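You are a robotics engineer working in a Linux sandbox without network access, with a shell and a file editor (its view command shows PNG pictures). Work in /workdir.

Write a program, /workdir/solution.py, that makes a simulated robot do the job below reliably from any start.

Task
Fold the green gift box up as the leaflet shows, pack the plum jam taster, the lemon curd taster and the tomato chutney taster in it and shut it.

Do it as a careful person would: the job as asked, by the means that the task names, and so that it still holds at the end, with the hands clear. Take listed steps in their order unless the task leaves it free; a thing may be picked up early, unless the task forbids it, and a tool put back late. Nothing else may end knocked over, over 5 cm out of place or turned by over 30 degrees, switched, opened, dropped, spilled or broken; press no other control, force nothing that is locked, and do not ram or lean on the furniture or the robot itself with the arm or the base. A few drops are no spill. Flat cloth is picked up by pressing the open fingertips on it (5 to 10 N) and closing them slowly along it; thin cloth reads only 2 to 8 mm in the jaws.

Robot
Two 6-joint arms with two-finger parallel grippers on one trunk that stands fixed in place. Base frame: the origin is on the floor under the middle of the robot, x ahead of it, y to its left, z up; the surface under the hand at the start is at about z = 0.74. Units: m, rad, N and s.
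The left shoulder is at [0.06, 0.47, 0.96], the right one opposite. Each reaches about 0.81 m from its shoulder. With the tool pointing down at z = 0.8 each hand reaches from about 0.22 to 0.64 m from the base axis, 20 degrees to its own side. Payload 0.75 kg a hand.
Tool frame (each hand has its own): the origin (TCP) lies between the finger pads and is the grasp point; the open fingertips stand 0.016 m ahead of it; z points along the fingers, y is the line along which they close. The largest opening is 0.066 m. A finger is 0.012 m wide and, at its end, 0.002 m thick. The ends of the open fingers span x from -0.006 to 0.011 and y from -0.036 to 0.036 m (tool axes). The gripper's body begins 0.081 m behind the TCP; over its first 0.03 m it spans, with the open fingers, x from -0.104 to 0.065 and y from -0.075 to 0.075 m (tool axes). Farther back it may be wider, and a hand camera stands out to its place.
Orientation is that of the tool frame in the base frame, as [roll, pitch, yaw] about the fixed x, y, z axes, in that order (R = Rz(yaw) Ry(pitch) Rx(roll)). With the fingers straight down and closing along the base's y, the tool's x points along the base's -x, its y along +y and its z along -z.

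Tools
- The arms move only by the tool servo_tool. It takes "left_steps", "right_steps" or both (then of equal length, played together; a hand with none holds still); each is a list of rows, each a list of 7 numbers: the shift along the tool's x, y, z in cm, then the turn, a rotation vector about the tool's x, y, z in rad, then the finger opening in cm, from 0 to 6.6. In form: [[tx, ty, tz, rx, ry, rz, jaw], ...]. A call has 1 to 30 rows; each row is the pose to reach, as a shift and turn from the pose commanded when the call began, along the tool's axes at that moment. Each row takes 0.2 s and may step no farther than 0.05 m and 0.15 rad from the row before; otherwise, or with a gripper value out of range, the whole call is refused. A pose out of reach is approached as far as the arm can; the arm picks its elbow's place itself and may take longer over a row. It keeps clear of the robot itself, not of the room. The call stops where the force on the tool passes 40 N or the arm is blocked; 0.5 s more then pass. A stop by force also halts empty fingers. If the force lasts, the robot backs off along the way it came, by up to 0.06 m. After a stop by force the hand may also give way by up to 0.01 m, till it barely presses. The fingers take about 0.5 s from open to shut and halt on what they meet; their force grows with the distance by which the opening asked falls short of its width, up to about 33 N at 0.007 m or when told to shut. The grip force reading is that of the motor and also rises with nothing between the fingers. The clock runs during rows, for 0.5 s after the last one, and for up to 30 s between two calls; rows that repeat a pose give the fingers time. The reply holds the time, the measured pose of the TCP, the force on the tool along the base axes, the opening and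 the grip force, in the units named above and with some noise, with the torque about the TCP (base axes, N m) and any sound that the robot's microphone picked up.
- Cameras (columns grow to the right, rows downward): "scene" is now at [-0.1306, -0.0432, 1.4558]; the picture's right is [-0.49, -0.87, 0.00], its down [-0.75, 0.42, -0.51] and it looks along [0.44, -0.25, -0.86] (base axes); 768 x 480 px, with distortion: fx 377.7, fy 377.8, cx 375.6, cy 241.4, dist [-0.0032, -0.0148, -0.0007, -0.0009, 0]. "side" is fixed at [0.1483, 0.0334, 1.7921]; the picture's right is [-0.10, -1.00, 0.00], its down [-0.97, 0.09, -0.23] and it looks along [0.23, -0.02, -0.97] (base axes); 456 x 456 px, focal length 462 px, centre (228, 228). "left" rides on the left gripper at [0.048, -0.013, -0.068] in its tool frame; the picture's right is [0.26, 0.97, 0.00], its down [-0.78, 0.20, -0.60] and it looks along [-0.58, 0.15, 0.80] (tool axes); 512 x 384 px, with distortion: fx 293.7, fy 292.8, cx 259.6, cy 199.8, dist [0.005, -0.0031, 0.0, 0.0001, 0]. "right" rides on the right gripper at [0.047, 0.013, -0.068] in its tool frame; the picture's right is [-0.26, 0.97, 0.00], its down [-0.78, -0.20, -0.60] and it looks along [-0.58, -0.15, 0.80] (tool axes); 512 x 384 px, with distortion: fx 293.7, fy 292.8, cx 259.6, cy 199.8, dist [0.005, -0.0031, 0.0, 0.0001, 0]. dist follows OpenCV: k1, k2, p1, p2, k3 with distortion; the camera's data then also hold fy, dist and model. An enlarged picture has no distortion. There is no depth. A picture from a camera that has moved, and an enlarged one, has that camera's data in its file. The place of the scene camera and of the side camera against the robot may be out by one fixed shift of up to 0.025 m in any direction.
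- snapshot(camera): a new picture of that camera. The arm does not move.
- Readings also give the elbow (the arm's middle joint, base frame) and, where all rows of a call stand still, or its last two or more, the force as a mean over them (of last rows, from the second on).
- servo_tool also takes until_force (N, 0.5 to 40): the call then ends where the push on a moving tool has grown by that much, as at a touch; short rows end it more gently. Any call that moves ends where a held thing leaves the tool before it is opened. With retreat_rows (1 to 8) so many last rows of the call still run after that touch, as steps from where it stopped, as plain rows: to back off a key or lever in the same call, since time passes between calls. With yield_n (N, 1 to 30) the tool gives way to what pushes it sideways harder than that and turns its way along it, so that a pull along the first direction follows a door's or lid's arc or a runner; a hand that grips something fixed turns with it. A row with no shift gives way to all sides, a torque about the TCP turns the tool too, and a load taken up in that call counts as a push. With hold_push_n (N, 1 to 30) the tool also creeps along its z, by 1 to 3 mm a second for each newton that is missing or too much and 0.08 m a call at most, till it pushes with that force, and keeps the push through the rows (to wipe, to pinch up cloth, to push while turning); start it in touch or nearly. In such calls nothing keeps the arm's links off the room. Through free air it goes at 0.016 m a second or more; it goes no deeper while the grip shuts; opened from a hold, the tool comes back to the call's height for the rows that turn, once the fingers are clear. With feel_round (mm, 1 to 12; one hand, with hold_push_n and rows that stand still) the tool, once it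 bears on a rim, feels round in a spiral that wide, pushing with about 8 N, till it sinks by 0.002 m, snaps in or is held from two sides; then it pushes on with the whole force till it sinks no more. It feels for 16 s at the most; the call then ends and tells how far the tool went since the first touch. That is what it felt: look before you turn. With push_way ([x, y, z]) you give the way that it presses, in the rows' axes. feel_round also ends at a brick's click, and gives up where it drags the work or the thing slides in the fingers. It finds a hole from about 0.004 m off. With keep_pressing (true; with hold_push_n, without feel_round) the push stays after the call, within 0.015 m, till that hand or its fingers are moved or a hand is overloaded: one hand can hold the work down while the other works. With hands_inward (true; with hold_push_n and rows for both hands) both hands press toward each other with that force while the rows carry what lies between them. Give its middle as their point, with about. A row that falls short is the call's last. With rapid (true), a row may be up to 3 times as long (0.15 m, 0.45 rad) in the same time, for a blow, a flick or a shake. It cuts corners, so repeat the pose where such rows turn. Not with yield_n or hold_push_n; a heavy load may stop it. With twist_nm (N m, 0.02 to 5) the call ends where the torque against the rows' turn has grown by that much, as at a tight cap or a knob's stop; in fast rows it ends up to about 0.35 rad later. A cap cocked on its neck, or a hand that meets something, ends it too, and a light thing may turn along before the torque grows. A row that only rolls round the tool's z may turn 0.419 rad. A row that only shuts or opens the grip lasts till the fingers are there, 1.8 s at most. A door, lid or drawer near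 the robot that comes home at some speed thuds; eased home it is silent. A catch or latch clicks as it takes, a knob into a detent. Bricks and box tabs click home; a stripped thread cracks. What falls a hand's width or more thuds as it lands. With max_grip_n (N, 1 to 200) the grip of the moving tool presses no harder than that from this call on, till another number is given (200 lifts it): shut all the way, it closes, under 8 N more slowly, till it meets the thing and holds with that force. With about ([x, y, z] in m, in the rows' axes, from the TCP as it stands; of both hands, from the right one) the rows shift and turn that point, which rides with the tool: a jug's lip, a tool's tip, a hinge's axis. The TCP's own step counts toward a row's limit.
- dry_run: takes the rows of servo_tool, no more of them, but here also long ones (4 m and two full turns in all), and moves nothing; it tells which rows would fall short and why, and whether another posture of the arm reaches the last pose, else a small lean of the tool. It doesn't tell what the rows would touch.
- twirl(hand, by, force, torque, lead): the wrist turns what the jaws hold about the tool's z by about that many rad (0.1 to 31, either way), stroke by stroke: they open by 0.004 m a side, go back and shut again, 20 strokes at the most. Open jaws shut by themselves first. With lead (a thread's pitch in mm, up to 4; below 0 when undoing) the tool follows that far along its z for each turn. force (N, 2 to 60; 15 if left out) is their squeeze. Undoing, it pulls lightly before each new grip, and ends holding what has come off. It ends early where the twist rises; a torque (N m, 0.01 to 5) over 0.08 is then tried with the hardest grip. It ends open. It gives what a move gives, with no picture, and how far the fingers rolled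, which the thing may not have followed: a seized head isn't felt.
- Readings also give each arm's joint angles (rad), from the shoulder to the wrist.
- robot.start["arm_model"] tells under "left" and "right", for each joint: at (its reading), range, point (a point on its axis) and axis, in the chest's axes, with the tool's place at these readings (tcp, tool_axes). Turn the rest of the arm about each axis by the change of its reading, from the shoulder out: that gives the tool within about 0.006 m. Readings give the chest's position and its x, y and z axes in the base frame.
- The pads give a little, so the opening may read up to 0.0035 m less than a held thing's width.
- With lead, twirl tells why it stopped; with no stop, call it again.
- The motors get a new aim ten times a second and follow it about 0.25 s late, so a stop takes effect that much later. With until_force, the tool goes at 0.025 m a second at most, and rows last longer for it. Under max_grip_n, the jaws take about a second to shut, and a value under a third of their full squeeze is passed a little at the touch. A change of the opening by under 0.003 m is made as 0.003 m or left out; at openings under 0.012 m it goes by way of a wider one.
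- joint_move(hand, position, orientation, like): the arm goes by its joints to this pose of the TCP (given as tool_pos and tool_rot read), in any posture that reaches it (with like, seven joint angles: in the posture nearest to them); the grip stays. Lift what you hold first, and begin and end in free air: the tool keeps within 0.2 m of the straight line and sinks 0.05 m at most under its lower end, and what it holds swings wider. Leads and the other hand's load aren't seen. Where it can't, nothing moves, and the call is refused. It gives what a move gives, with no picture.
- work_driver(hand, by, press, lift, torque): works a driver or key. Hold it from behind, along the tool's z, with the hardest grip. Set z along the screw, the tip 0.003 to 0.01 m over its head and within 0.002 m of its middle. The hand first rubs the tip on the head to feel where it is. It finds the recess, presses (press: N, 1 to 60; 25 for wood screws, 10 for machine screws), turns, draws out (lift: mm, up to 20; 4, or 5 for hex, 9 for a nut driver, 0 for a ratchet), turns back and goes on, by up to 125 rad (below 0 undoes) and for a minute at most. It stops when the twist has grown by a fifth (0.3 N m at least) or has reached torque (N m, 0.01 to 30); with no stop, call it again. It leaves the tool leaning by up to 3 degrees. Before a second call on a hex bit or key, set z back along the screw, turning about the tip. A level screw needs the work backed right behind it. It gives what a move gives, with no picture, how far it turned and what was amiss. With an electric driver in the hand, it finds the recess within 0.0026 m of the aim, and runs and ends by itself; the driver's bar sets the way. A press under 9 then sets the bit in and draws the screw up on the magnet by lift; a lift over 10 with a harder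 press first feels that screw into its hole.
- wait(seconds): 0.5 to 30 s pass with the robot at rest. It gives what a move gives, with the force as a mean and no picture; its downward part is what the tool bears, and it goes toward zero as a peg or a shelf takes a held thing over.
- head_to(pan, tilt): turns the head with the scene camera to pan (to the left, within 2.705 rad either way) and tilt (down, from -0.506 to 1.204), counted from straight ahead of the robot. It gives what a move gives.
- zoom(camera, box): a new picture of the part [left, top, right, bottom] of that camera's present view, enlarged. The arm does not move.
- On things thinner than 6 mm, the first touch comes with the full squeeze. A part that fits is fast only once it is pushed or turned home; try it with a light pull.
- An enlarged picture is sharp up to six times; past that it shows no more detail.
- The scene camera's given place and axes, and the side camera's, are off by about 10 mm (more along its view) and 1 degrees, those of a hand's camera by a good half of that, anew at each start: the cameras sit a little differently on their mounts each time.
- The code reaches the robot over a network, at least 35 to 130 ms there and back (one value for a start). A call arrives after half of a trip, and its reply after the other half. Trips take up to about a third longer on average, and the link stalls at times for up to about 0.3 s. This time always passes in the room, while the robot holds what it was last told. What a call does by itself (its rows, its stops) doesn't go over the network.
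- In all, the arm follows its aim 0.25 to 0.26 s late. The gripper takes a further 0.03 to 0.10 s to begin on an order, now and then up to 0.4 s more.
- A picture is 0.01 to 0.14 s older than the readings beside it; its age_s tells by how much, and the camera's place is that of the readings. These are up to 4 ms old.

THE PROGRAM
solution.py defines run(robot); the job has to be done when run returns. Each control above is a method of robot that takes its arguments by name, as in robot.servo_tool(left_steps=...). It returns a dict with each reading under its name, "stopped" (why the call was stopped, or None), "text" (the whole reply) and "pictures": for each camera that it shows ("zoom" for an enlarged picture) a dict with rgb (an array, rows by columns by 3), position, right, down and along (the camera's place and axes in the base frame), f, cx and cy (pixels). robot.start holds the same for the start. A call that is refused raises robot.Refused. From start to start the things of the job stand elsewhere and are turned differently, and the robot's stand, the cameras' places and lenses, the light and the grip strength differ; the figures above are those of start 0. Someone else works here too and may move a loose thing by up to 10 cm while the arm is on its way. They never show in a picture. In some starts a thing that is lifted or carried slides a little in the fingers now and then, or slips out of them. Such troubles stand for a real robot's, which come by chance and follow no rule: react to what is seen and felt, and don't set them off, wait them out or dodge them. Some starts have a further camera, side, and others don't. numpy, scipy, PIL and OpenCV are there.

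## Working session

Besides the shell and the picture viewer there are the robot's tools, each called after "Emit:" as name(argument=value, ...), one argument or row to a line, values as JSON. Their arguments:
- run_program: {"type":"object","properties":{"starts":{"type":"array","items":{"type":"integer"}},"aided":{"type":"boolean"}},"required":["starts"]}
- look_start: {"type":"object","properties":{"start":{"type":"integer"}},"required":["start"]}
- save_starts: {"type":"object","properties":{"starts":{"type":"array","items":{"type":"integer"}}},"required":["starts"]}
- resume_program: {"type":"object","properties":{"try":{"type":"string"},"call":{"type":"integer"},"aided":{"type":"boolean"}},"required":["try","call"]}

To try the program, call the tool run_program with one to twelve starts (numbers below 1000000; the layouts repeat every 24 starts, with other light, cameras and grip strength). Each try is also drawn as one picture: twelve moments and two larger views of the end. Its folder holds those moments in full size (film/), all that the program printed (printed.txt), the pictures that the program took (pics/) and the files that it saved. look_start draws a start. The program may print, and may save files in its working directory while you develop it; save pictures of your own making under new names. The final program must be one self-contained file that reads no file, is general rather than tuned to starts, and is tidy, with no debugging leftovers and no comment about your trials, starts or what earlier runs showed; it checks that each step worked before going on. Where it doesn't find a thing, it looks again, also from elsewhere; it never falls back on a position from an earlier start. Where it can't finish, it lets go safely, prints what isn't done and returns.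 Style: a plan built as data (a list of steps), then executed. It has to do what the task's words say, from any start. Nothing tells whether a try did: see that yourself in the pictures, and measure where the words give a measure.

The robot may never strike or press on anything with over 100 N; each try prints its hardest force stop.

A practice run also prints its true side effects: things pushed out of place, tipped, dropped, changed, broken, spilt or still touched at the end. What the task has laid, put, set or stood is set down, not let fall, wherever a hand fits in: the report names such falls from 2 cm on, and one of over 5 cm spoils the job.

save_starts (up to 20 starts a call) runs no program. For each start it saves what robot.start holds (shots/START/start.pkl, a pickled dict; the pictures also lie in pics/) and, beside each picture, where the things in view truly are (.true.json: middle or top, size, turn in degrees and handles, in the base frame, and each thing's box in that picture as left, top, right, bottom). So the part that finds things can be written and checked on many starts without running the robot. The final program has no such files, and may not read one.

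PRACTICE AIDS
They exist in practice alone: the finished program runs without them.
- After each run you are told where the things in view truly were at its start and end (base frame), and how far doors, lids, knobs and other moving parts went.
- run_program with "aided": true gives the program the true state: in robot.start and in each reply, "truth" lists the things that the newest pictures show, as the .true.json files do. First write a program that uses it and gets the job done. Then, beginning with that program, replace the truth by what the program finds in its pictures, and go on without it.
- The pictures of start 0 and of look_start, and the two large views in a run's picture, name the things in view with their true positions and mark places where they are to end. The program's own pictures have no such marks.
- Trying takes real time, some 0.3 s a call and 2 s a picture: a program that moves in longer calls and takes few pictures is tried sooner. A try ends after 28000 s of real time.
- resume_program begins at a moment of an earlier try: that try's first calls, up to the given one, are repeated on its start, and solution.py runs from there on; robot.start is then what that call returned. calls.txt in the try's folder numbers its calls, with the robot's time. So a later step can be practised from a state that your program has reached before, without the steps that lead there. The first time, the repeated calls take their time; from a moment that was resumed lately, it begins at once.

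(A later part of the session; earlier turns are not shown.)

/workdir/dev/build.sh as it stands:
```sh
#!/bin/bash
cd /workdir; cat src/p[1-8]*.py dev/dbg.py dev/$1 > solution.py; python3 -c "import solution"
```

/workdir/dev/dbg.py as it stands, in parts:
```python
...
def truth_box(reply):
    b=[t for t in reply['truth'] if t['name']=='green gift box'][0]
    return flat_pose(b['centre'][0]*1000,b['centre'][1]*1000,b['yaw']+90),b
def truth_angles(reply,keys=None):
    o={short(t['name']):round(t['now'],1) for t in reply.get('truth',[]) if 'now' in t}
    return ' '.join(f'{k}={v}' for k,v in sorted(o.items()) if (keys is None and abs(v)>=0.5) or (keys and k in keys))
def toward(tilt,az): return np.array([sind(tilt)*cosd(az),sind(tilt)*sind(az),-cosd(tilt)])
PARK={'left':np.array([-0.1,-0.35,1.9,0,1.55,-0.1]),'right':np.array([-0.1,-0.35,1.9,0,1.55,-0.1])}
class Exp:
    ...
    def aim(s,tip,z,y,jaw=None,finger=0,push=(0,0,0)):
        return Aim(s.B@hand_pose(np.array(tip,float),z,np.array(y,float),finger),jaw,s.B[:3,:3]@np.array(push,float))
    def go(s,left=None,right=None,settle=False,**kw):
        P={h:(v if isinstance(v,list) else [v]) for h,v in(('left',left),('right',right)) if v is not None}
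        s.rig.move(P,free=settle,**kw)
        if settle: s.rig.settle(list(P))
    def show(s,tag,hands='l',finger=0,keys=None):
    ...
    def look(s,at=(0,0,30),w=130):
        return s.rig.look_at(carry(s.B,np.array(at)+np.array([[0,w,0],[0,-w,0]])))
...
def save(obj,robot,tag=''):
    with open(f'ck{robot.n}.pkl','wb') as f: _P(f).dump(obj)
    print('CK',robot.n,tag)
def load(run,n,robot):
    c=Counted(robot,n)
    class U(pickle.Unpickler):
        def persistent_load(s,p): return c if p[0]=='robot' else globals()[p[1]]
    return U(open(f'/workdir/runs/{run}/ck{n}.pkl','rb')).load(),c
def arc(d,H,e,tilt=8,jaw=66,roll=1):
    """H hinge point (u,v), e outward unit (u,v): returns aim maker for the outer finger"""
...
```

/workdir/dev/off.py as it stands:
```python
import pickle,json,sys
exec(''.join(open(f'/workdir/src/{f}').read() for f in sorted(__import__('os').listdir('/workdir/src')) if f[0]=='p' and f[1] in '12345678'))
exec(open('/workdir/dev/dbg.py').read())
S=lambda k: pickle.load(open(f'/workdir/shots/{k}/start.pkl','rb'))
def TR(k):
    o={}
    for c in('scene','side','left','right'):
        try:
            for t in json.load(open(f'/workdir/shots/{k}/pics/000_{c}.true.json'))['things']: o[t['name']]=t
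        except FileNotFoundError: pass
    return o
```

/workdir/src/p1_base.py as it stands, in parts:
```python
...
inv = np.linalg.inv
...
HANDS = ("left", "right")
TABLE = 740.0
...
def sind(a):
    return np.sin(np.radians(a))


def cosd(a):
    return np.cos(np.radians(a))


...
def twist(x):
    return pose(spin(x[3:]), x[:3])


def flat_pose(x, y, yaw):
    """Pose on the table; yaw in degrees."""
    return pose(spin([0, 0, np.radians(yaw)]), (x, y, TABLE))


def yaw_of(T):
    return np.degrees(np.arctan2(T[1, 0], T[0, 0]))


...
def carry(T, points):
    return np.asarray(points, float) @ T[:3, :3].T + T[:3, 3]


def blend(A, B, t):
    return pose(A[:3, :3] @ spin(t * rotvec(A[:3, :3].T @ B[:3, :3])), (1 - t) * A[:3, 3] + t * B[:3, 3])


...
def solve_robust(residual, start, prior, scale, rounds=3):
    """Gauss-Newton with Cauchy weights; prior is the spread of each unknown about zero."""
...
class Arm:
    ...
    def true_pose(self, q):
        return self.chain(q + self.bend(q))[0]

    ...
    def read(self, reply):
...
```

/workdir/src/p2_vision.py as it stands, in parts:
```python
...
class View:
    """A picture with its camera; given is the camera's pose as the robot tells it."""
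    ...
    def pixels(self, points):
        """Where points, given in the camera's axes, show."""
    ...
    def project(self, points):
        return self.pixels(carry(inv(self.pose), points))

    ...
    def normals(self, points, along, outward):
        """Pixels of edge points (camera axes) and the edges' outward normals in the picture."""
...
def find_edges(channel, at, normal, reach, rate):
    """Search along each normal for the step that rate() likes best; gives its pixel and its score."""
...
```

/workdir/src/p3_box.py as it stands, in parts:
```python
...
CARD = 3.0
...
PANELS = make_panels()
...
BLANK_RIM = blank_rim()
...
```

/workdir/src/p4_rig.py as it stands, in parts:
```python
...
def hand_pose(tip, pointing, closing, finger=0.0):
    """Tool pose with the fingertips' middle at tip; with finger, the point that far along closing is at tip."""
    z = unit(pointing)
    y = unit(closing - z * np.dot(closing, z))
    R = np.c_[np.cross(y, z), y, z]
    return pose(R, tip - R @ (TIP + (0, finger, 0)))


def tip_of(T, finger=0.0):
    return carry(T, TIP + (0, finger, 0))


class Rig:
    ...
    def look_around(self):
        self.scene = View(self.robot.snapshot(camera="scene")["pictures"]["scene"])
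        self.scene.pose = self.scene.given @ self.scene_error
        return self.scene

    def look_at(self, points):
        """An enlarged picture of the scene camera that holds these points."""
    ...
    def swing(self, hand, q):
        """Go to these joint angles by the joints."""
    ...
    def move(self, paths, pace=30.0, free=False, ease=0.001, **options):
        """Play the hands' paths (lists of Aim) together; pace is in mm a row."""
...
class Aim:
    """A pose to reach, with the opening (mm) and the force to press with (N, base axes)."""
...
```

View /workdir/pics/a.png

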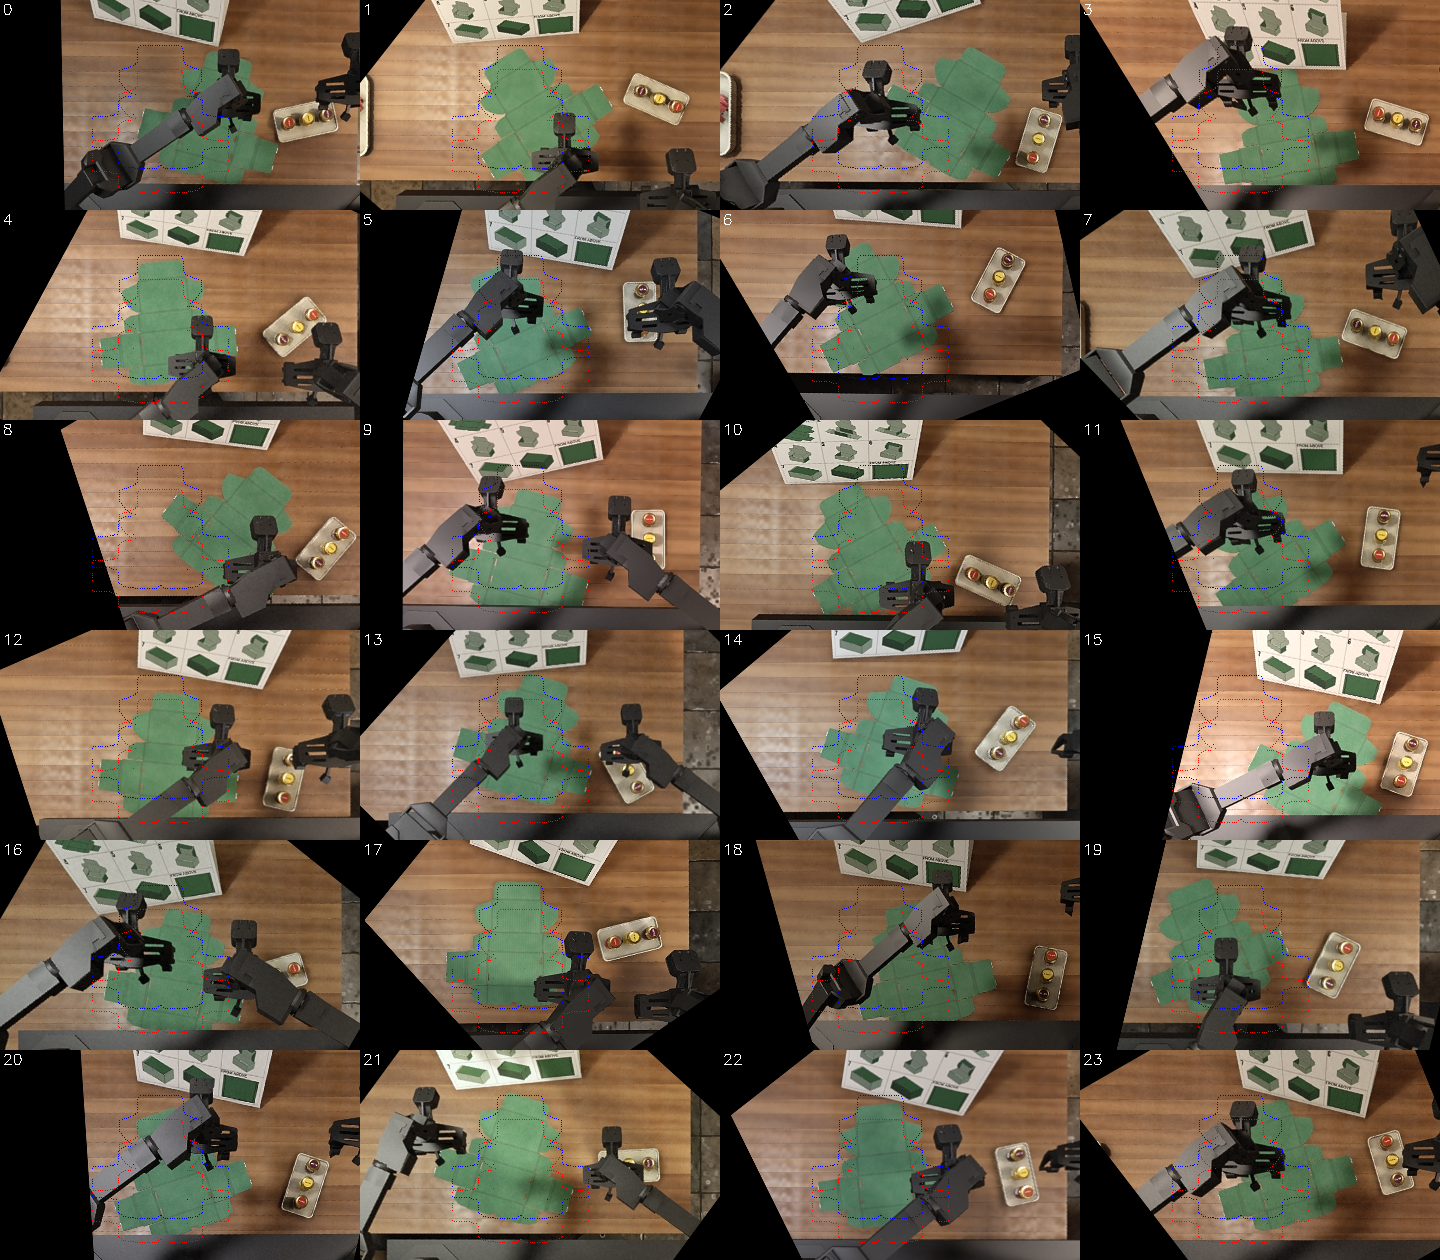

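```bash
cd /workdir && cat >> dev/dbg.py <<'E'
def relocate(d,guess=None,quiet=False):
    rig=d.rig; B=d.B if guess is None else guess
    view=rig.look_at(carry(B,BLANK_RIM[0])*1.0)
    points,along,outward=BLANK_RIM
    x=np.zeros(3); C=inv(view.pose)
    at_=lambda x: C@B@twist([x[0],x[1],0,0,0,x[2]])
    for reach in(30,20,12,8,5,3,3):
        M=at_(x); at,normal=view.normals(carry(M,points),along@M[:3,:3].T,outward@M[:3,:3].T)
        found,score=find_edges(view.green,at,normal,reach,card_to_wood); g=score>1
        res=lambda x: np.sum((view.pixels(carry(at_(x),points[g]))-found[g])*normal[g],1)
        x,_=solve_robust(res,x,np.array([15,15,0.05]),max(0.7,reach/3))
    d.B=B@twist([x[0],x[1],0,0,0,x[2]])
    T=truth_box(rig.reply)[0]
    if not quiet: print('box',d.B[:2,3],round(yaw_of(d.B),1),'truth',T[:2,3],round(yaw_of(T)),'n',int(np.sum(np.abs(res(x))<1.2)))
def drag(d,to,hand='left',at=(0,40),P=15):
    A=lambda B,z,f=0: Aim(B@hand_pose(np.array([*at,z]),(0,0,-1),np.array([0,1.,0])),66,(0,0,-f))
    g=lambda p,**k: d.go(**{hand:p},**k)
    g([A(d.B,130),A(d.B,10)],settle=True)
    g([A(d.B,3),A(d.B,3,P)],pace=5); 
    g([A(B,3,P) for B in to],pace=12); d.show('dragged',hand[0])
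    g([A(to[-1],3),A(to[-1],12),A(to[-1],130)],pace=20)
    d.B=to[-1]
def park(d,hand): d.rig.move({hand:[Aim(d.rig.arms[hand].true_pose(PARK[hand]*[-6 if hand=='right' else 1,1,1,1,1,1]*[0,1,1,1,1,0]),66)]},pace=38)
def pinch_hook(d,hand,H,e,R,u1,roll=1,top=45,P=20,F=9,t0=-2.4):
    e=np.array([*e,0.]); up=np.array([0,0,1.]); H=np.array([*H,0.])
    g=lambda p,**k: d.go(**{hand:p},**k)
    def A(al,h=0,f=0,jaw=66):
        t=t0-al
        z=-e*sind(t)-up*cosd(t)
        a=d.aim(H+(u1-66)*e+(3+h)*up,z,roll*e,jaw,-roll*33,push=(0,0,-f))
        return a
    sh=lambda t: (d.show(t,hand[0],roll*d.rig.arms[hand].width/2),print('   w',round(d.rig.arms[hand].width,1),d.rig.reply[hand+'_gripper_force']))
    g([A(0,90),A(0,7)],settle=True)
    g([A(0,0),A(0,0,P)],pace=3); sh('press')
    g([A(0,0,P,0)],max_grip_n=F); sh('shut')
    for al in(10,25,top):
        g([A(al,0,P,0)],pace=6); sh(f'roll{al}')
    return A
E
cat > dev/e10.py <<'E'
def run(robot):
    d,robot=load('010_start0',27,robot)
    drag(d,[flat_pose(330,215,0)]); d.rig.swing('left',PARK['left']); relocate(d); save(d,robot,'dragged')
    A=pinch_hook(d,'left',(56.5,108),(1,0),62,64.5,roll=-1)
    d.look((120,60,20),160)
    d.go(left=[A(45,0,20,66)],max_grip_n=200); d.show('open','l')
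    d.go(left=[A(45,0),A(45,20),A(20,120)]); d.show('off','l')
E
dev/build.sh e10.py
```

```text
(no output)
```

Emit:
resume_program(
  try="010_start0",
  call=27,
  aided=true,
)

```text
start 0: the program crashed; ended at 79 s after 16 calls; force stops 0; side effects: gift left side is still touched; picture: runs/018_start0/film.png
truly, at the start (base frame, m): green gift box middle [0.322, 0.047, 0.741], turned -105.0 degrees; plum jam taster middle [0.404, -0.336, 0.764], turned 13.0 degrees; green gift box inside top [0.326, 0.046, 0.743], turned -105.0 degrees; lemon curd taster middle [0.39, -0.274, 0.764], turned 13.0 degrees; tomato chutney taster middle [0.376, -0.213, 0.764], turned 13.0 degrees; green gift box back wall middle [0.408, 0.024, 0.741], turned to -0.0 degrees (shut 90.0, open 0.0); green gift box right back ear middle [0.377, -0.087, 0.741], turned to 0.0 degrees (shut 90.0, open 0.0); green gift box right outer wall middle [0.29, -0.075, 0.741], turned to -0.0 degrees (shut 90.0, open 0.0); taster tray middle [0.39, -0.274, 0.746], turned 13.0 degrees; green gift box right wall top middle [0.281, -0.11, 0.741], turned to 0.0 degrees (shut 90.0, open 0.0); green gift box front wall middle [0.236, 0.069, 0.741], turned to 0.0 degrees (shut 90.0, open 0.0); green gift box lid middle [0.493, 0.002, 0.741], turned to -0.0 degrees (shut 90.0, open 0.0); green gift box right front ear middle [0.208, -0.042, 0.741], turned to -0.0 degrees (shut 90.0, open 0.0); green gift box right lid wing middle [0.466, -0.1, 0.741], turned to 0.0 degrees (shut 90.0, open 0.0); green gift box right inner wall middle [0.272, -0.144, 0.741], turned to 0.0 degrees (shut 90.0, open 0.0); green gift box left back ear middle [0.436, 0.136, 0.741], turned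 to 0.0 degrees (shut 90.0, open 0.0)
truly, at the end (base frame, m): green gift box middle [0.323, 0.193, 0.742], turned -107.0 degrees; plum jam taster middle [0.404, -0.336, 0.764], turned 13.0 degrees; green gift box inside top [0.327, 0.191, 0.743], turned -107.0 degrees; lemon curd taster middle [0.39, -0.274, 0.764], turned 13.0 degrees; tomato chutney taster middle [0.376, -0.213, 0.764], turned 13.0 degrees; green gift box left back ear middle [0.44, 0.278, 0.742], turned to 0.0 degrees (shut 90.0, open 0.0); green gift box left wall top middle [0.369, 0.348, 0.742], turned to 0.7 degrees (shut 90.0, open 0.0); green gift box left outer wall middle [0.359, 0.313, 0.741], turned to -0.0 degrees (shut 90.0, open 0.0); green gift box left inner wall middle [0.379, 0.381, 0.742], turned to 0.0 degrees (shut 90.0, open 0.0); green gift box left lid wing middle [0.523, 0.244, 0.742], turned to 0.0 degrees (shut 90.0, open 0.0); green gift box left front ear middle [0.272, 0.328, 0.742], turned to 0.0 degrees (shut 90.0, open 0.0); green gift box back wall middle [0.408, 0.167, 0.742], turned to 0.0 degrees (shut 90.0, open 0.0); green gift box lid middle [0.492, 0.142, 0.742], turned to -0.0 degrees (shut 90.0, open 0.0); green gift box front wall middle [0.238, 0.218, 0.742], turned to 0.0 degrees (shut 90.0, open 0.0); green gift box tuck flap middle [0.572, 0.118, 0.741], turned to 0.0 degrees (shut 90.0, open 0.0); green gift box right back ear middle [0.374, 0.057, 0.742], turned to 0.0 degrees (shut 90.0, open 0.0)
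truly, parts that move: green gift box back wall turns from 90 (shut) to 0 (open) degrees: -0 at the start, -0 to -0 on the way, 0 at the end; green gift box right back ear turns from 90 (shut) to 0 (open) degrees: 0 at the start, 0 to 0 on the way, 0 at the end; green gift box right outer wall turns from 90 (shut) to 0 (open) degrees: -0 at the start, -0 to -0 on the way, -0 at the end; green gift box right wall top turns from 90 (shut) to 0 (open) degrees: 0 at the start, 0 to 0 on the way, 0 at the end; green gift box front wall turns from 90 (shut) to 0 (open) degrees: 0 at the start, 0 to 0 on the way, 0 at the end; green gift box lid turns from 90 (shut) to 0 (open) degrees: -0 at the start, -0 to -0 on the way, -0 at the end; green gift box right front ear turns from 90 (shut) to 0 (open) degrees: -0 at the start, -0 to -0 on the way, 0 at the end; green gift box right lid wing turns from 90 (shut) to 0 (open) degrees: 0 at the start, 0 to 0 on the way, 0 at the end
dragged l goal[-44 202   3] at[-44.5 195.4   3.2] F[ 3 -6  9] | box [-45 132   2] 0 0 
box [339.  207.8] -1.9 truth [312. 192.] -15 n 10
CK 36 dragged
press l goal[120 108   6] at[122.4 108.5   6.1] F[ 3 -1 20] | box [-26 -17   2] -14 0 
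   w 64.3 0.1
shut l goal[100 108   5] at[ 88.6 108.3   3. ] F[-7  0 27] | box [-20 -16   2] -14 0 lwt=0.7
   w 23.5 5.2
roll10 l goal[ 89 108  10] at[ 75.7 108.1   4.2] F[ 0 -2  5] | box [-15 -15   2] -15 0 lwt=0.7
   w 3.5 0.0
Traceback (most recent call last):
  File "solution.py", line 722, in run
    A=pinch_hook(d,'left',(56.5,108),(1,0),62,64.5,roll=-1)
  File "solution.py", line 717, in pinch_hook
    g([A(al,0,P,0)],pace=6); sh(f'roll{al}')
    ~^^^^^^^^^^^^^^^^^^^^^^
  File "solution.py", line 706, in <lambda>
    g=lambda p,**k: d.go(**{hand:p},**k)
                    ~~~~^^^^^^^^^^^^^^^^
  File "solution.py", line 628, in go
    s.rig.move(P,free=settle,**kw)
    ~~~~~~~~~~^^^^^^^^^^^^^^^^^^^^
  File "solution.py", line 544, in move
    rows = self.plan_rows(paths, pace)
  File "solution.py", line 537, in plan_rows
    raise Failed(f"the {hand} hand can't get to {np.round(tip_of(T))}")
<run_path>.Failed: the left hand can't get to [427. 313. 758.]
```

```bash
cd /workdir && cat > src/p5_find.py <<'E'


# ---------------------------------------------------------------- finding things

class Chart:
    """The level z as a view shows it, seen from straight above."""

    def __init__(self, view, z, low, high, step):
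        self.low, self.step = np.array(low, float), step
        x, y = np.meshgrid(np.arange(low[0], high[0], step), np.arange(low[1], high[1], step))
        self.points = np.stack([x, y, np.full_like(x, z)], -1)
        self.pixels = view.project(self.points).astype(np.float32)

    def sample(self, image):
        return cv2.remap(image.astype(np.float32), self.pixels[..., 0], self.pixels[..., 1], cv2.INTER_LINEAR)


def find_blank(view):
    """Rough pose of the flat blank, or None."""
    chart = Chart(view, TABLE + CARD, (-200, -650), (1000, 850), 5.0)
    lit = view.bright > 50
    evidence = chart.sample(1.0 * (lit & (view.green > 0.03)) - (lit & (view.green < -0.045)))
    half, best = 64, (0, None)
    for yaw in np.arange(-180, 180, 3.0):
        shape = np.zeros((2 * half + 1, 2 * half + 1), np.uint8)
        for panel in PANELS.values():
            corners = panel.outline @ flat_pose(0, 0, yaw)[:2, :2].T / chart.step + half
            cv2.fillPoly(shape, [np.int32(16 * corners)], 1, shift=4)
        pattern = 2.0 * shape - cv2.dilate(shape, np.ones((9, 9), np.uint8))
        _, score, _, corner = cv2.minMaxLoc(cv2.matchTemplate(evidence, pattern.astype(np.float32), cv2.TM_CCORR))
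        if score / shape.sum() > best[0]:
            best = score / shape.sum(), flat_pose(*(chart.low + chart.step * (np.array(corner) + half)), yaw)
    return best[1] if best[0] > 0.5 else None
E
cat > dev/t11.py <<'E'
exec(open('/workdir/dev/off.py').read())
import time
for k in range(24):
    s=S(k); b=TR(k)['green gift box']; t=time.time()
    B=find_blank(View(s['pictures']['scene']))
    print(k,None if B is None else (np.round(B[:2,3]-np.array(b['centre'][:2])*1000),round(yaw_of(B)-b['yaw']-90)),round(time.time()-t,2),end=' | ')
E
python3 dev/t11.py
```

```text
0 (array([-27.,  38.]), 0) 0.16 | 1 (array([  7., -12.]), -2) 0.13 | 2 (array([1., 8.]), 0) 0.13 | 3 (array([ -2., -24.]), 1) 0.13 | 4 (array([-22.,   9.]), 0) 0.11 | 5 (array([6., 3.]), 0) 0.11 | 6 (array([-3., 11.]), 2) 0.13 | 7 (array([-32.,  -1.]), 2) 0.13 | 8 (array([18., -9.]), 2) 0.13 | 9 (array([-13.,   8.]), 2) 0.13 | 10 (array([-5.,  0.]), 1) 0.13 | 11 (array([ -1., -15.]), 0) 0.13 | 12 (array([  8., -28.]), 0) 0.13 | 13 (array([-23.,  -5.]), 1) 0.12 | 14 (array([-20.,  -9.]), 1) 0.13 | 15 (array([-15., -15.]), -1) 0.13 | 16 (array([-17.,  -3.]), -2) 0.13 | 17 (array([-31.,  -8.]), 2) 0.13 | 18 (array([ 28., -18.]), -1) 0.13 | 19 (array([2., 8.]), -1) 0.13 | 20 (array([-5., -3.]), 0) 0.13 | 21 (array([26., -8.]), -2) 0.11 | 22 (array([3., 1.]), 0) 0.13 | 23 (array([-13., -17.]), -1) 0.13 | 
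```

```bash
cd /workdir && python3 - <<'E'
s=open('dev/dbg.py').read()
s=s.replace("def drag(d,to,hand='left',at=(0,40),P=15):","def drag(d,to,hand='left',at=(0,40),P=22):")
s=s.replace("(0,0,-1),np.array([0,1.,0])),66,(0,0,-f))","(0,0,-1),np.array([-1.,0,0])),66,(0,0,-f))")
open('dev/dbg.py','w').write(s)
E
cat > dev/e10.py <<'E'
def run(robot):
    d,robot=load('010_start0',27,robot)
    drag(d,[flat_pose(330,215,0)]); d.rig.swing('left',PARK['left']); relocate(d,find_blank(d.rig.look_around())); save(d,robot,'dragged')
    A=pinch_hook(d,'left',(56.5,-108),(1,0),62,64.5,roll=-1)
    d.look((120,-60,20),160)
    d.go(left=[A(45,0,20,66)],max_grip_n=200); d.show('open','l')
    d.go(left=[A(45,0),A(45,20),A(20,120)]); d.show('off','l')
E
dev/build.sh e10.py
```

```text
(no output)
```

Emit:
resume_program(
  try="010_start0",
  call=27,
  aided=true,
)

```text
start 0: the program crashed; ended at 80 s after 16 calls; force stops 0; side effects: gift right side is still touched; picture: runs/019_start0/film.png
truly, at the start (base frame, m): green gift box middle [0.322, 0.047, 0.741], turned -105.0 degrees; plum jam taster middle [0.404, -0.336, 0.764], turned 13.0 degrees; green gift box inside top [0.326, 0.046, 0.743], turned -105.0 degrees; lemon curd taster middle [0.39, -0.274, 0.764], turned 13.0 degrees; tomato chutney taster middle [0.376, -0.213, 0.764], turned 13.0 degrees; green gift box back wall middle [0.408, 0.024, 0.741], turned to -0.0 degrees (shut 90.0, open 0.0); green gift box right back ear middle [0.377, -0.087, 0.741], turned to 0.0 degrees (shut 90.0, open 0.0); green gift box right outer wall middle [0.29, -0.075, 0.741], turned to -0.0 degrees (shut 90.0, open 0.0); taster tray middle [0.39, -0.274, 0.746], turned 13.0 degrees;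 green gift box right wall top middle [0.281, -0.11, 0.741], turned to 0.0 degrees (shut 90.0, open 0.0); green gift box front wall middle [0.236, 0.069, 0.741], turned to 0.0 degrees (shut 90.0, open 0.0); green gift box lid middle [0.493, 0.002, 0.741], turned to -0.0 degrees (shut 90.0, open 0.0); green gift box right front ear middle [0.208, -0.042, 0.741], turned to -0.0 degrees (shut 90.0, open 0.0); green gift box right lid wing middle [0.466, -0.1, 0.741], turned to 0.0 degrees (shut 90.0, open 0.0); green gift box right inner wall middle [0.272, -0.144, 0.741], turned to 0.0 degrees (shut 90.0, open 0.0); green gift box left back ear middle [0.436, 0.136, 0.741], turned to 0.0 degrees (shut 90.0, open 0.0)
truly, at the end (base frame, m): green gift box middle [0.332, 0.162, 0.742], turned -101.0 degrees; plum jam taster middle [0.404, -0.336, 0.764], turned 13.0 degrees; green gift box inside top [0.336, 0.162, 0.743], turned -101.0 degrees; lemon curd taster middle [0.39, -0.274, 0.764], turned 13.0 degrees; tomato chutney taster middle [0.376, -0.213, 0.764], turned 13.0 degrees; green gift box right back ear middle [0.396, 0.033, 0.742], turned to 0.1 degrees (shut 90.0, open 0.0); green gift box right outer wall middle [0.308, 0.039, 0.741], turned to -0.0 degrees (shut 90.0, open 0.0); green gift box right wall top middle [0.301, 0.004, 0.742], turned to 0.2 degrees (shut 90.0, open 0.0); green gift box right inner wall middle [0.295, -0.031, 0.742], turned to 0.0 degrees (shut 90.0, open 0.0); green gift box back wall middle [0.42, 0.145, 0.741], turned to 0.0 degrees (shut 90.0, open 0.0); green gift box right lid wing middle [0.485, 0.024, 0.742], turned to 0.0 degrees (shut 90.0, open 0.0); green gift box right front ear middle [0.224, 0.066, 0.742],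 turned to 0.0 degrees (shut 90.0, open 0.0); green gift box lid middle [0.506, 0.128, 0.741], turned to -0.0 degrees (shut 90.0, open 0.0); green gift box front wall middle [0.245, 0.179, 0.742], turned to 0.0 degrees (shut 90.0, open 0.0); green gift box left back ear middle [0.44, 0.258, 0.742], turned to 0.0 degrees (shut 90.0, open 0.0); green gift box left outer wall middle [0.357, 0.286, 0.742], turned to 0.0 degrees (shut 90.0, open 0.0)
truly, parts that move: green gift box back wall turns from 90 (shut) to 0 (open) degrees: -0 at the start, -0 to -0 on the way, 0 at the end; green gift box right back ear turns from 90 (shut) to 0 (open) degrees: 0 at the start, 0 to 0.1 on the way, 0.1 at the end; green gift box right outer wall turns from 90 (shut) to 0 (open) degrees: -0 at the start, -0 to -0 on the way, -0 at the end; green gift box right wall top turns from 90 (shut) to 0 (open) degrees: 0 at the start, 0 to 0.2 on the way, 0.2 at the end; green gift box front wall turns from 90 (shut) to 0 (open) degrees: 0 at the start, 0 to 0 on the way, 0 at the end; green gift box lid turns from 90 (shut) to 0 (open) degrees: -0 at the start, -0 to -0 on the way, -0 at the end; green gift box right front ear turns from 90 (shut) to 0 (open) degrees: -0 at the start, -0 to -0 on the way, 0 at the end; green gift box right lid wing turns from 90 (shut) to 0 (open) degrees: 0 at the start, 0 to 0 on the way, 0 at the end
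dragged l goal[-44 202   3] at[-47.6 193.1   3. ] F[ 4 -8 15] | box [-32 112   2] 3 0 
box [319.3 169.5] -12.6 truth [320. 169.] -12 n 332
CK 37 dragged
press l goal[ 120 -108    6] at[ 119.5 -107.3    7. ] F[ 0  0 23] | box [1 0 2] 1 0 
   w 64.5 0.0
shut l goal[  96 -108    5] at[  81.9 -112.3    4.1] F[-7  4 28] | box [12 -5  2] 1 0 
   w 15.2 4.5
roll10 l goal[  87 -108   10] at[  71.6 -112.8    3.9] F[-3 -1 17] | box [16 -7  2] 2 0 
   w 0.0 20.5
roll25 l goal[  84 -108   18] at[  70.3 -109.5    4.2] F[ 3 -6  8] | box [14 -5  1] 2 0 
   w 0.0 20.4
Traceback (most recent call last):
  File "solution.py", line 755, in run
    A=pinch_hook(d,'left',(56.5,-108),(1,0),62,64.5,roll=-1)
  File "solution.py", line 750, in pinch_hook
    g([A(al,0,P,0)],pace=6); sh(f'roll{al}')
    ~^^^^^^^^^^^^^^^^^^^^^^
  File "solution.py", line 739, in <lambda>
    g=lambda p,**k: d.go(**{hand:p},**k)
                    ~~~~^^^^^^^^^^^^^^^^
  File "solution.py", line 661, in go
    s.rig.move(P,free=settle,**kw)
    ~~~~~~~~~~^^^^^^^^^^^^^^^^^^^^
  File "solution.py", line 544, in move
    rows = self.plan_rows(paths, pace)
  File "solution.py", line 537, in plan_rows
    raise Failed(f"the {hand} hand can't get to {np.round(tip_of(T))}")
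<run_path>.Failed: the left hand can't get to [377.  46. 760.]
```

```bash
cd /workdir && sed -i 's/P=20,F=9,t0=-2.4/P=20,F=9,t0=2.4/' dev/dbg.py && cat > dev/e11.py <<'E'
def run(robot):
    d,robot=load('019_start0',37,robot)
    def pos(): return truth_box(d.rig.reply)[0]
    W=lambda p,z,y,jaw,fin,f: Aim(hand_pose(np.array(p,float),z,np.array(y,float),fin),jaw,(0,0,-f))
    d.go(left=W((320,170,860),(0,0,-1),(-1,0,0),66,0,0))
    sg=1
    for name,z,jaw,fin,f,pace in(('two',(0,0,-1),66,0,12,12),('two slow',(0,0,-1),66,0,12,4),('inner corner',(0.17,0,-1),0,1,10,12),('xcorner',(0,-0.3,-1),0,0,10,12),('one',(0.17,0,-1),40,20,10,12),('one light',(0.17,0,-1),40,20,3,12)):
        c=pos()[:3,3]+(0,0,3)
        A=lambda dy,h=0,f=f: W(c+(0,dy,h),z,(-1,0,0),jaw,fin,f)
        d.go(left=[A(0,8,0),A(0,0,0),A(0)],pace=10)
        p0=tip_of(d.rig.arms['left'].pose); b0=pos()
        d.go(left=A(60*sg),pace=pace)
        print(name,'hand',tip_of(d.rig.arms['left'].pose)-p0,'box',(pos()-b0)[:2,3],yaw_of(pos()),'F',d.rig.arms['left'].force)
        d.go(left=[A(60*sg,0,0),A(60*sg,15,0)],pace=10); sg=-sg
    d.rig.swing('left',PARK['left']); relocate(d,find_blank(d.rig.look_around()))
    A=pinch_hook(d,'left',(56.5,-108),(1,0),62,64.5,roll=1)
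    d.look((120,-60,20),160)
    d.go(left=[A(45,0,20,66)],max_grip_n=200); d.show('open','l')
    d.go(left=[A(45,0),A(45,20),A(20,120)]); d.show('off','l')
E
dev/build.sh e11.py
```

```text
(no output)
```

Emit:
resume_program(
  try="019_start0",
  call=37,
  aided=true,
)

```text
start 0: the program ran to its end; ended at 127 s after 34 calls; force stops 0; side effects: none; picture: runs/020_start0/film.png
truly, at the start (base frame, m): green gift box middle [0.322, 0.047, 0.741], turned -105.0 degrees; plum jam taster middle [0.404, -0.336, 0.764], turned 13.0 degrees; green gift box inside top [0.326, 0.046, 0.743], turned -105.0 degrees; lemon curd taster middle [0.39, -0.274, 0.764], turned 13.0 degrees; tomato chutney taster middle [0.376, -0.213, 0.764], turned 13.0 degrees; green gift box back wall middle [0.408, 0.024, 0.741], turned to -0.0 degrees (shut 90.0, open 0.0); green gift box right back ear middle [0.377, -0.087, 0.741], turned to 0.0 degrees (shut 90.0, open 0.0); green gift box right outer wall middle [0.29, -0.075, 0.741], turned to -0.0 degrees (shut 90.0, open 0.0); taster tray middle [0.39, -0.274, 0.746], turned 13.0 degrees; green gift box right wall top middle [0.281, -0.11, 0.741], turned to 0.0 degrees (shut 90.0, open 0.0); green gift box front wall middle [0.236, 0.069, 0.741], turned to 0.0 degrees (shut 90.0, open 0.0); green gift box lid middle [0.493, 0.002, 0.741], turned to -0.0 degrees (shut 90.0, open 0.0); green gift box right front ear middle [0.208, -0.042, 0.741], turned to -0.0 degrees (shut 90.0, open 0.0); green gift box right lid wing middle [0.466, -0.1, 0.741], turned to 0.0 degrees (shut 90.0, open 0.0); green gift box right inner wall middle [0.272, -0.144, 0.741], turned to 0.0 degrees (shut 90.0,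 open 0.0); green gift box left back ear middle [0.436, 0.136, 0.741], turned to 0.0 degrees (shut 90.0, open 0.0)
truly, at the end (base frame, m): green gift box middle [0.336, 0.144, 0.746], turned -101.0 degrees; plum jam taster middle [0.404, -0.336, 0.764], turned 13.0 degrees; green gift box inside top [0.34, 0.144, 0.747], turned -101.0 degrees; lemon curd taster middle [0.39, -0.274, 0.764], turned 13.0 degrees; tomato chutney taster middle [0.376, -0.213, 0.764], turned 13.0 degrees; green gift box right back ear middle [0.399, 0.014, 0.742], turned to -0.1 degrees (shut 90.0, open 0.0); green gift box right outer wall middle [0.311, 0.021, 0.746], turned to 0.0 degrees (shut 90.0, open 0.0); green gift box right lid wing middle [0.488, 0.006, 0.742], turned to 0.0 degrees (shut 90.0, open 0.0); green gift box right wall top middle [0.304, -0.014, 0.746], turned to 0.0 degrees (shut 90.0, open 0.0); green gift box back wall middle [0.423, 0.127, 0.742], turned to 5.7 degrees (shut 90.0, open 0.0); green gift box right inner wall middle [0.297, -0.049, 0.746], turned to 0.0 degrees (shut 90.0, open 0.0); green gift box lid middle [0.508, 0.11, 0.742], turned to -1.5 degrees (shut 90.0, open 0.0); green gift box right front ear middle [0.227, 0.049, 0.753], turned to 0.1 degrees (shut 90.0, open 0.0); green gift box front wall middle [0.249, 0.162, 0.753], turned to 0.0 degrees (shut 90.0, open 0.0); green gift box tuck flap middle [0.59, 0.093, 0.742], turned to 0.1 degrees (shut 90.0, open 0.0); green gift box left back ear middle [0.444, 0.24, 0.742], turned to 0.0 degrees (shut 90.0, open 0.0)
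truly, parts that move: green gift box back wall turns from 90 (shut) to 0 (open) degrees: -0 at the start, -0 to 22 on the way, 5.7 at the end; green gift box right back ear turns from 90 (shut) to 0 (open) degrees: 0 at the start, -0.1 to 11.3 on the way, -0.1 at the end; green gift box right outer wall turns from 90 (shut) to 0 (open) degrees: -0 at the start, -0 to -0 on the way, 0 at the end; green gift box right wall top turns from 90 (shut) to 0 (open) degrees: 0 at the start, 0 to 0 on the way, 0 at the end; green gift box front wall turns from 90 (shut) to 0 (open) degrees: 0 at the start, 0 to 0 on the way, 0 at the end; green gift box lid turns from 90 (shut) to 0 (open) degrees: -0 at the start, -1.8 to -0 on the way, -1.5 at the end; green gift box right front ear turns from 90 (shut) to 0 (open) degrees: -0 at the start, -0 to 0.1 on the way, 0.1 at the end; green gift box right lid wing turns from 90 (shut) to 0 (open) degrees: 0 at the start, 0 to 0 on the way, 0 at the end
two hand [ 0.7 52.4 -0.2] box [ 0. 42.] -14.999999999999998 F [ 0.7 -6.8  9.2]
two slow hand [  8.  -48.7   0. ] box [  8. -48.] -13.0 F [-2.4  9.9 18.9]
inner corner hand [ 1.2 52.1  0.1] box [ 2. 46.] -14.999999999999998 F [ 1.8 -5.7  4.3]
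xcorner hand [  7.4 -49.9   0.1] box [  8. -48.] -14.0 F [-1.3  7.2 14.7]
one hand [-1.8 53.9 -0.4] box [-1. 44.] -16.0 F [ 0.6 -3.7  5.7]
one light hand [  6.4 -54.5   0.2] box [  7. -50.] -14.0 F [-1.2  5.9  9.8]
box [342.8 146.4] -14.5 truth [343. 145.] -14 n 367
press l goal[ 120 -108    0] at[ 122.5 -106.5    1.6] F[ 0  0 18] | box [ 1 -1  2] 1 0 
   w 65.0 0.2
shut l goal[ 119 -108    0] at[ 119.9 -107.     1. ] F[ 2 -2 19] | box [ 2 -1  2] 1 0 
   w 62.5 8.7
roll10 l goal[ 118 -108   11] at[ 119.2 -105.5   11.4] F[ 5 -4 15] | box [ 0 -2  2] 2 0 bw=8.8 rbe=3.6
   w 62.0 7.9
roll25 l goal[ 114 -108   27] at[ 115.  -103.3   26.6] F[ 6 -3 16] | box [-3 -3  2] 3 0 bw=22.0 rbe=11.3
   w 61.5 6.9
roll45 l goal[  92 -108   37] at[  84.2 -104.3   27.7] F[ 1 -1 12] | box [-5 -4  2] 4 0 bw=4.9 l=-1.8
   w 35.0 0.1
open l goal[  79 -108   25] at[  78.2 -104.9   26.4] F[1 0 4] | box [-7 -3  2] 3 0 bw=5.7 l=-1.5
off l goal[  86 -108  133] at[  88.9 -106.7  133.9] F[-5  4  0] | box [-6 -4  6] 4 5 bw=5.7 l=-1.5
```

```bash
cd /workdir && cat >> dev/dbg.py <<'E'
def turn2(d,to,P=16):
    def A(B,sg,z,f=0):
        tilt=10 if sg>0 else 28
        return Aim(B@hand_pose(np.array([20,sg*135,z]),toward(tilt,-90*sg),np.array([-sg*1.,0,0])),50,(0,0,-f))
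    both=lambda L,**k: d.go(left=[A(B,1,z,f) for B,z,f in L],right=[A(B,-1,z,f) for B,z,f in L],**k)
    B=d.B
    both([(B,140,0),(B,12,0)],settle=True)
    both([(B,4,0),(B,4,P)]+[(blend(B,to,t),4,P) for t in(.25,.5,.75,1)],pace=6)
    both([(to,4,0),(to,15,0),(to,140,0)],pace=20)
def away(d,*hands):
    for h in hands or HANDS: d.rig.swing(h,PARK[h])
def pin(d,at=(0,-60),hand='right',tilt=30,P=20,jaw=60):
    sg=1 if hand=='left' else -1
    A=lambda z,f=0: d.aim((*at,z),toward(tilt,-90*sg),(-sg,0,0),jaw,push=(0,0,-f))
    d.go(**{hand:[A(140),A(12)]},settle=True); d.go(**{hand:[A(4.5),A(4,P)]},pace=4); d.show('pin',hand[0])
    return A
def hook(d,hand,L,R,top=60,F=8,sh=None,gap=5):
    go=lambda p,**k: d.go(**{hand:p},**k)
    sh=sh or (lambda t:None)
    go([L(R+gap,0,h=100),L(R+gap,0,h=8)],settle=True)
    go(L(R+gap,0),pace=3); sh('land')
    go([L(R,0,h=0.3),L(R,0,1,9),L(R,0,1,9),L(R,0,F,9)],pace=2,ease=0.004); sh('seat')
    for part in((6,12,20),(30,40),(50,60)):
        go([L(R,al,F) for al in part if al<=top],pace=5,ease=0.005); sh('up')
E
cat > dev/e12.py <<'E'
def run(robot):
    d,robot=load('019_start0',37,robot)
    turn2(d,flat_pose(345,215,0)); away(d); relocate(d,find_blank(d.rig.look_around())); save(d,robot,'turned')
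    pin(d,(0,-70)); save(d,robot,'pinned')
    L=arc(d,(56.5,104),(1,0),roll=-1)
    hook(d,'left',L,61.5,F=10,gap=3.5,sh=lambda t: d.show(t,'l',-33))
    d.look((120,60,20),160)
    d.go(left=[L(61.5,55),L(68,45),L(68,45,dz=60)],pace=10); d.show('off','l')
E
dev/build.sh e12.py
```

```text
(no output)
```

Emit:
resume_program(
  try="019_start0",
  call=37,
  aided=true,
)

```text
start 0: the program ran to its end; ended at 113 s after 26 calls; force stops 0; side effects: gift is still touched; picture: runs/021_start0/film.png
truly, at the start (base frame, m): green gift box middle [0.322, 0.047, 0.741], turned -105.0 degrees; plum jam taster middle [0.404, -0.336, 0.764], turned 13.0 degrees; green gift box inside top [0.326, 0.046, 0.743], turned -105.0 degrees; lemon curd taster middle [0.39, -0.274, 0.764], turned 13.0 degrees; tomato chutney taster middle [0.376, -0.213, 0.764], turned 13.0 degrees; green gift box back wall middle [0.408, 0.024, 0.741], turned to -0.0 degrees (shut 90.0, open 0.0); green gift box right back ear middle [0.377, -0.087, 0.741], turned to 0.0 degrees (shut 90.0, open 0.0); green gift box right outer wall middle [0.29, -0.075, 0.741], turned to -0.0 degrees (shut 90.0, open 0.0); taster tray middle [0.39, -0.274, 0.746], turned 13.0 degrees; green gift box right wall top middle [0.281, -0.11, 0.741], turned to 0.0 degrees (shut 90.0, open 0.0); green gift box front wall middle [0.236, 0.069, 0.741], turned to 0.0 degrees (shut 90.0, open 0.0); green gift box lid middle [0.493, 0.002, 0.741], turned to -0.0 degrees (shut 90.0, open 0.0); green gift box right front ear middle [0.208, -0.042, 0.741], turned to -0.0 degrees (shut 90.0, open 0.0); green gift box right lid wing middle [0.466, -0.1, 0.741], turned to 0.0 degrees (shut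 90.0, open 0.0); green gift box right inner wall middle [0.272, -0.144, 0.741], turned to 0.0 degrees (shut 90.0, open 0.0); green gift box left back ear middle [0.436, 0.136, 0.741], turned to 0.0 degrees (shut 90.0, open 0.0)
truly, at the end (base frame, m): green gift box middle [0.33, 0.215, 0.741], turned -85.0 degrees; plum jam taster middle [0.404, -0.336, 0.764], turned 13.0 degrees; green gift box inside top [0.334, 0.216, 0.743], turned -85.0 degrees; lemon curd taster middle [0.39, -0.274, 0.764], turned 13.0 degrees; tomato chutney taster middle [0.376, -0.213, 0.764], turned 13.0 degrees; green gift box right outer wall middle [0.341, 0.09, 0.742], turned to 0.1 degrees (shut 90.0, open 0.0); green gift box right wall top middle [0.344, 0.054, 0.742], turned to 0.3 degrees (shut 90.0, open 0.0); green gift box right front ear middle [0.253, 0.093, 0.742], turned to 0.1 degrees (shut 90.0, open 0.0); green gift box right back ear middle [0.427, 0.108, 0.742], turned to 0.1 degrees (shut 90.0, open 0.0); green gift box right inner wall middle [0.347, 0.019, 0.742], turned to 0.0 degrees (shut 90.0, open 0.0); green gift box front wall middle [0.242, 0.208, 0.742], turned to 0.1 degrees (shut 90.0, open 0.0); green gift box back wall middle [0.419, 0.223, 0.741], turned to -0.0 degrees (shut 90.0, open 0.0); green gift box left back ear middle [0.408, 0.337, 0.742], turned to 0.0 degrees (shut 90.0, open 0.0); green gift box left lid wing middle [0.497, 0.336, 0.742], turned to 0.8 degrees (shut 90.0, open 0.0); green gift box left outer wall middle [0.319, 0.341, 0.742], turned to 0.0 degrees (shut 90.0, open 0.0); green gift box left wall top middle [0.316, 0.376, 0.742], turned to 0.2 degrees (shut 90.0, open 0.0)
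truly, parts that move: green gift box back wall turns from 90 (shut) to 0 (open) degrees: -0 at the start, -0 to 8.6 on the way, -0 at the end; green gift box right back ear turns from 90 (shut) to 0 (open) degrees: 0 at the start, 0 to 0.1 on the way, 0.1 at the end; green gift box right outer wall turns from 90 (shut) to 0 (open) degrees: -0 at the start, -0 to 0.1 on the way, 0.1 at the end; green gift box right wall top turns from 90 (shut) to 0 (open) degrees: 0 at the start, 0 to 0.3 on the way, 0.3 at the end; green gift box front wall turns from 90 (shut) to 0 (open) degrees: 0 at the start, 0 to 0.1 on the way, 0.1 at the end; green gift box lid turns from 90 (shut) to 0 (open) degrees: -0 at the start, -0 to -0 on the way, -0 at the end; green gift box right front ear turns from 90 (shut) to 0 (open) degrees: -0 at the start, -0 to 0.1 on the way, 0.1 at the end; green gift box right lid wing turns from 90 (shut) to 0 (open) degrees: 0 at the start, 0 to 0 on the way, 0 at the end
box [341.6 214. ] -1.8 truth [342. 214.] -2 n 377
CK 47 turned
pin r goal[  0 -70   4] at[  0.3 -70.3   6.3] F[-1  1 18] | box [ 0 -1  1] 0 0 
CK 52 pinned
land l goal[121 104   0] at[120.1 105.1   0.5] F[-3  3  8] | box [ 0 -1  1] 0 0 
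seat l goal[118 104   0] at[115.  106.    0.9] F[12  2  7] | box [-3 -1  1] 2 0 
up l goal[115 104  21] at[ 97.  109.3  12. ] F[ 8  4 -4] | box [-12   1   2] 7 0 bw=8.6
up l goal[105 104  40] at[82.  98.4 28.3] F[ 4 -1 -2] | box [-12   1   1] 7 0 llw=0.8
up l goal[ 89 104  54] at[ 73.7 101.9  43. ] F[ 3 -1 -1] | box [-12   1   1] 7 0 llw=0.8
off l goal[ 73 104 113] at[ 73.3 106.1 113.5] F[ 0 -1 -2] | box [-12   1   1] 7 0 llw=0.8
```

```bash
cd /workdir && cat >> dev/dbg.py <<'E'
def pinch_hook(d,hand,H,e,u1,roll=1,top=45,P=24,F=12,t0=3.5,pace=8,steps=None,look=False):
    e=np.array([*e,0.]); up=np.array([0,0,1.]); H=np.array([*H,0.])
    g=lambda p,**k: d.go(**{hand:p},**k)
    def A(al,h=0,f=0,jaw=66):
        t=t0-al
        z=-e*sind(t)-up*cosd(t)
        return d.aim(H+(u1-65)*e+(3+h)*up,z,roll*e,jaw,-roll*32.5,push=(0,0,-f))
    def sh(t):
        a=d.rig.arms[hand]; T=inv(d.B)@a.pose
        print(t,'f1',tip_of(T,roll*a.width/2),'f2',tip_of(T,-roll*a.width/2),'w',round(a.width,1),d.rig.reply[hand+'_gripper_force'],np.round(d.B[:3,:3].T@a.force),truth_angles(d.rig.reply))
    g([A(0,90),A(0,7)],settle=True)
    g([A(0,0),A(0,0,P)],pace=3); sh('press')
    g([A(0,0,P,0)],max_grip_n=F); sh('shut')
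    for al in steps or (top,):
        g([A(al,0,P,0)],pace=pace); sh(f'roll{al}')
    if look: d.look(H+30*e+20*up,60)
    g([A(top,0,P,66)],max_grip_n=200); sh('open')
    g([A(top,0),A(top,12),A(top/2,70),A(0,120)]); sh('off')
E
cat > dev/e13.py <<'E'
def run(robot):
    d,robot=load('021_start0',47,robot)
    pinch_hook(d,'left',(0,158.3),(0,1),70.5,roll=1,top=40)
    away(d,'left'); relocate(d)
    pinch_hook(d,'left',(-56.5,0),(-1,0),59,roll=1,top=45,look=True)
    away(d,'left'); relocate(d)
    pinch_hook(d,'left',(56.5,-101),(1,0),64.5,roll=1,top=40,look=True)
E
dev/build.sh e13.py
```

```text
(no output)
```

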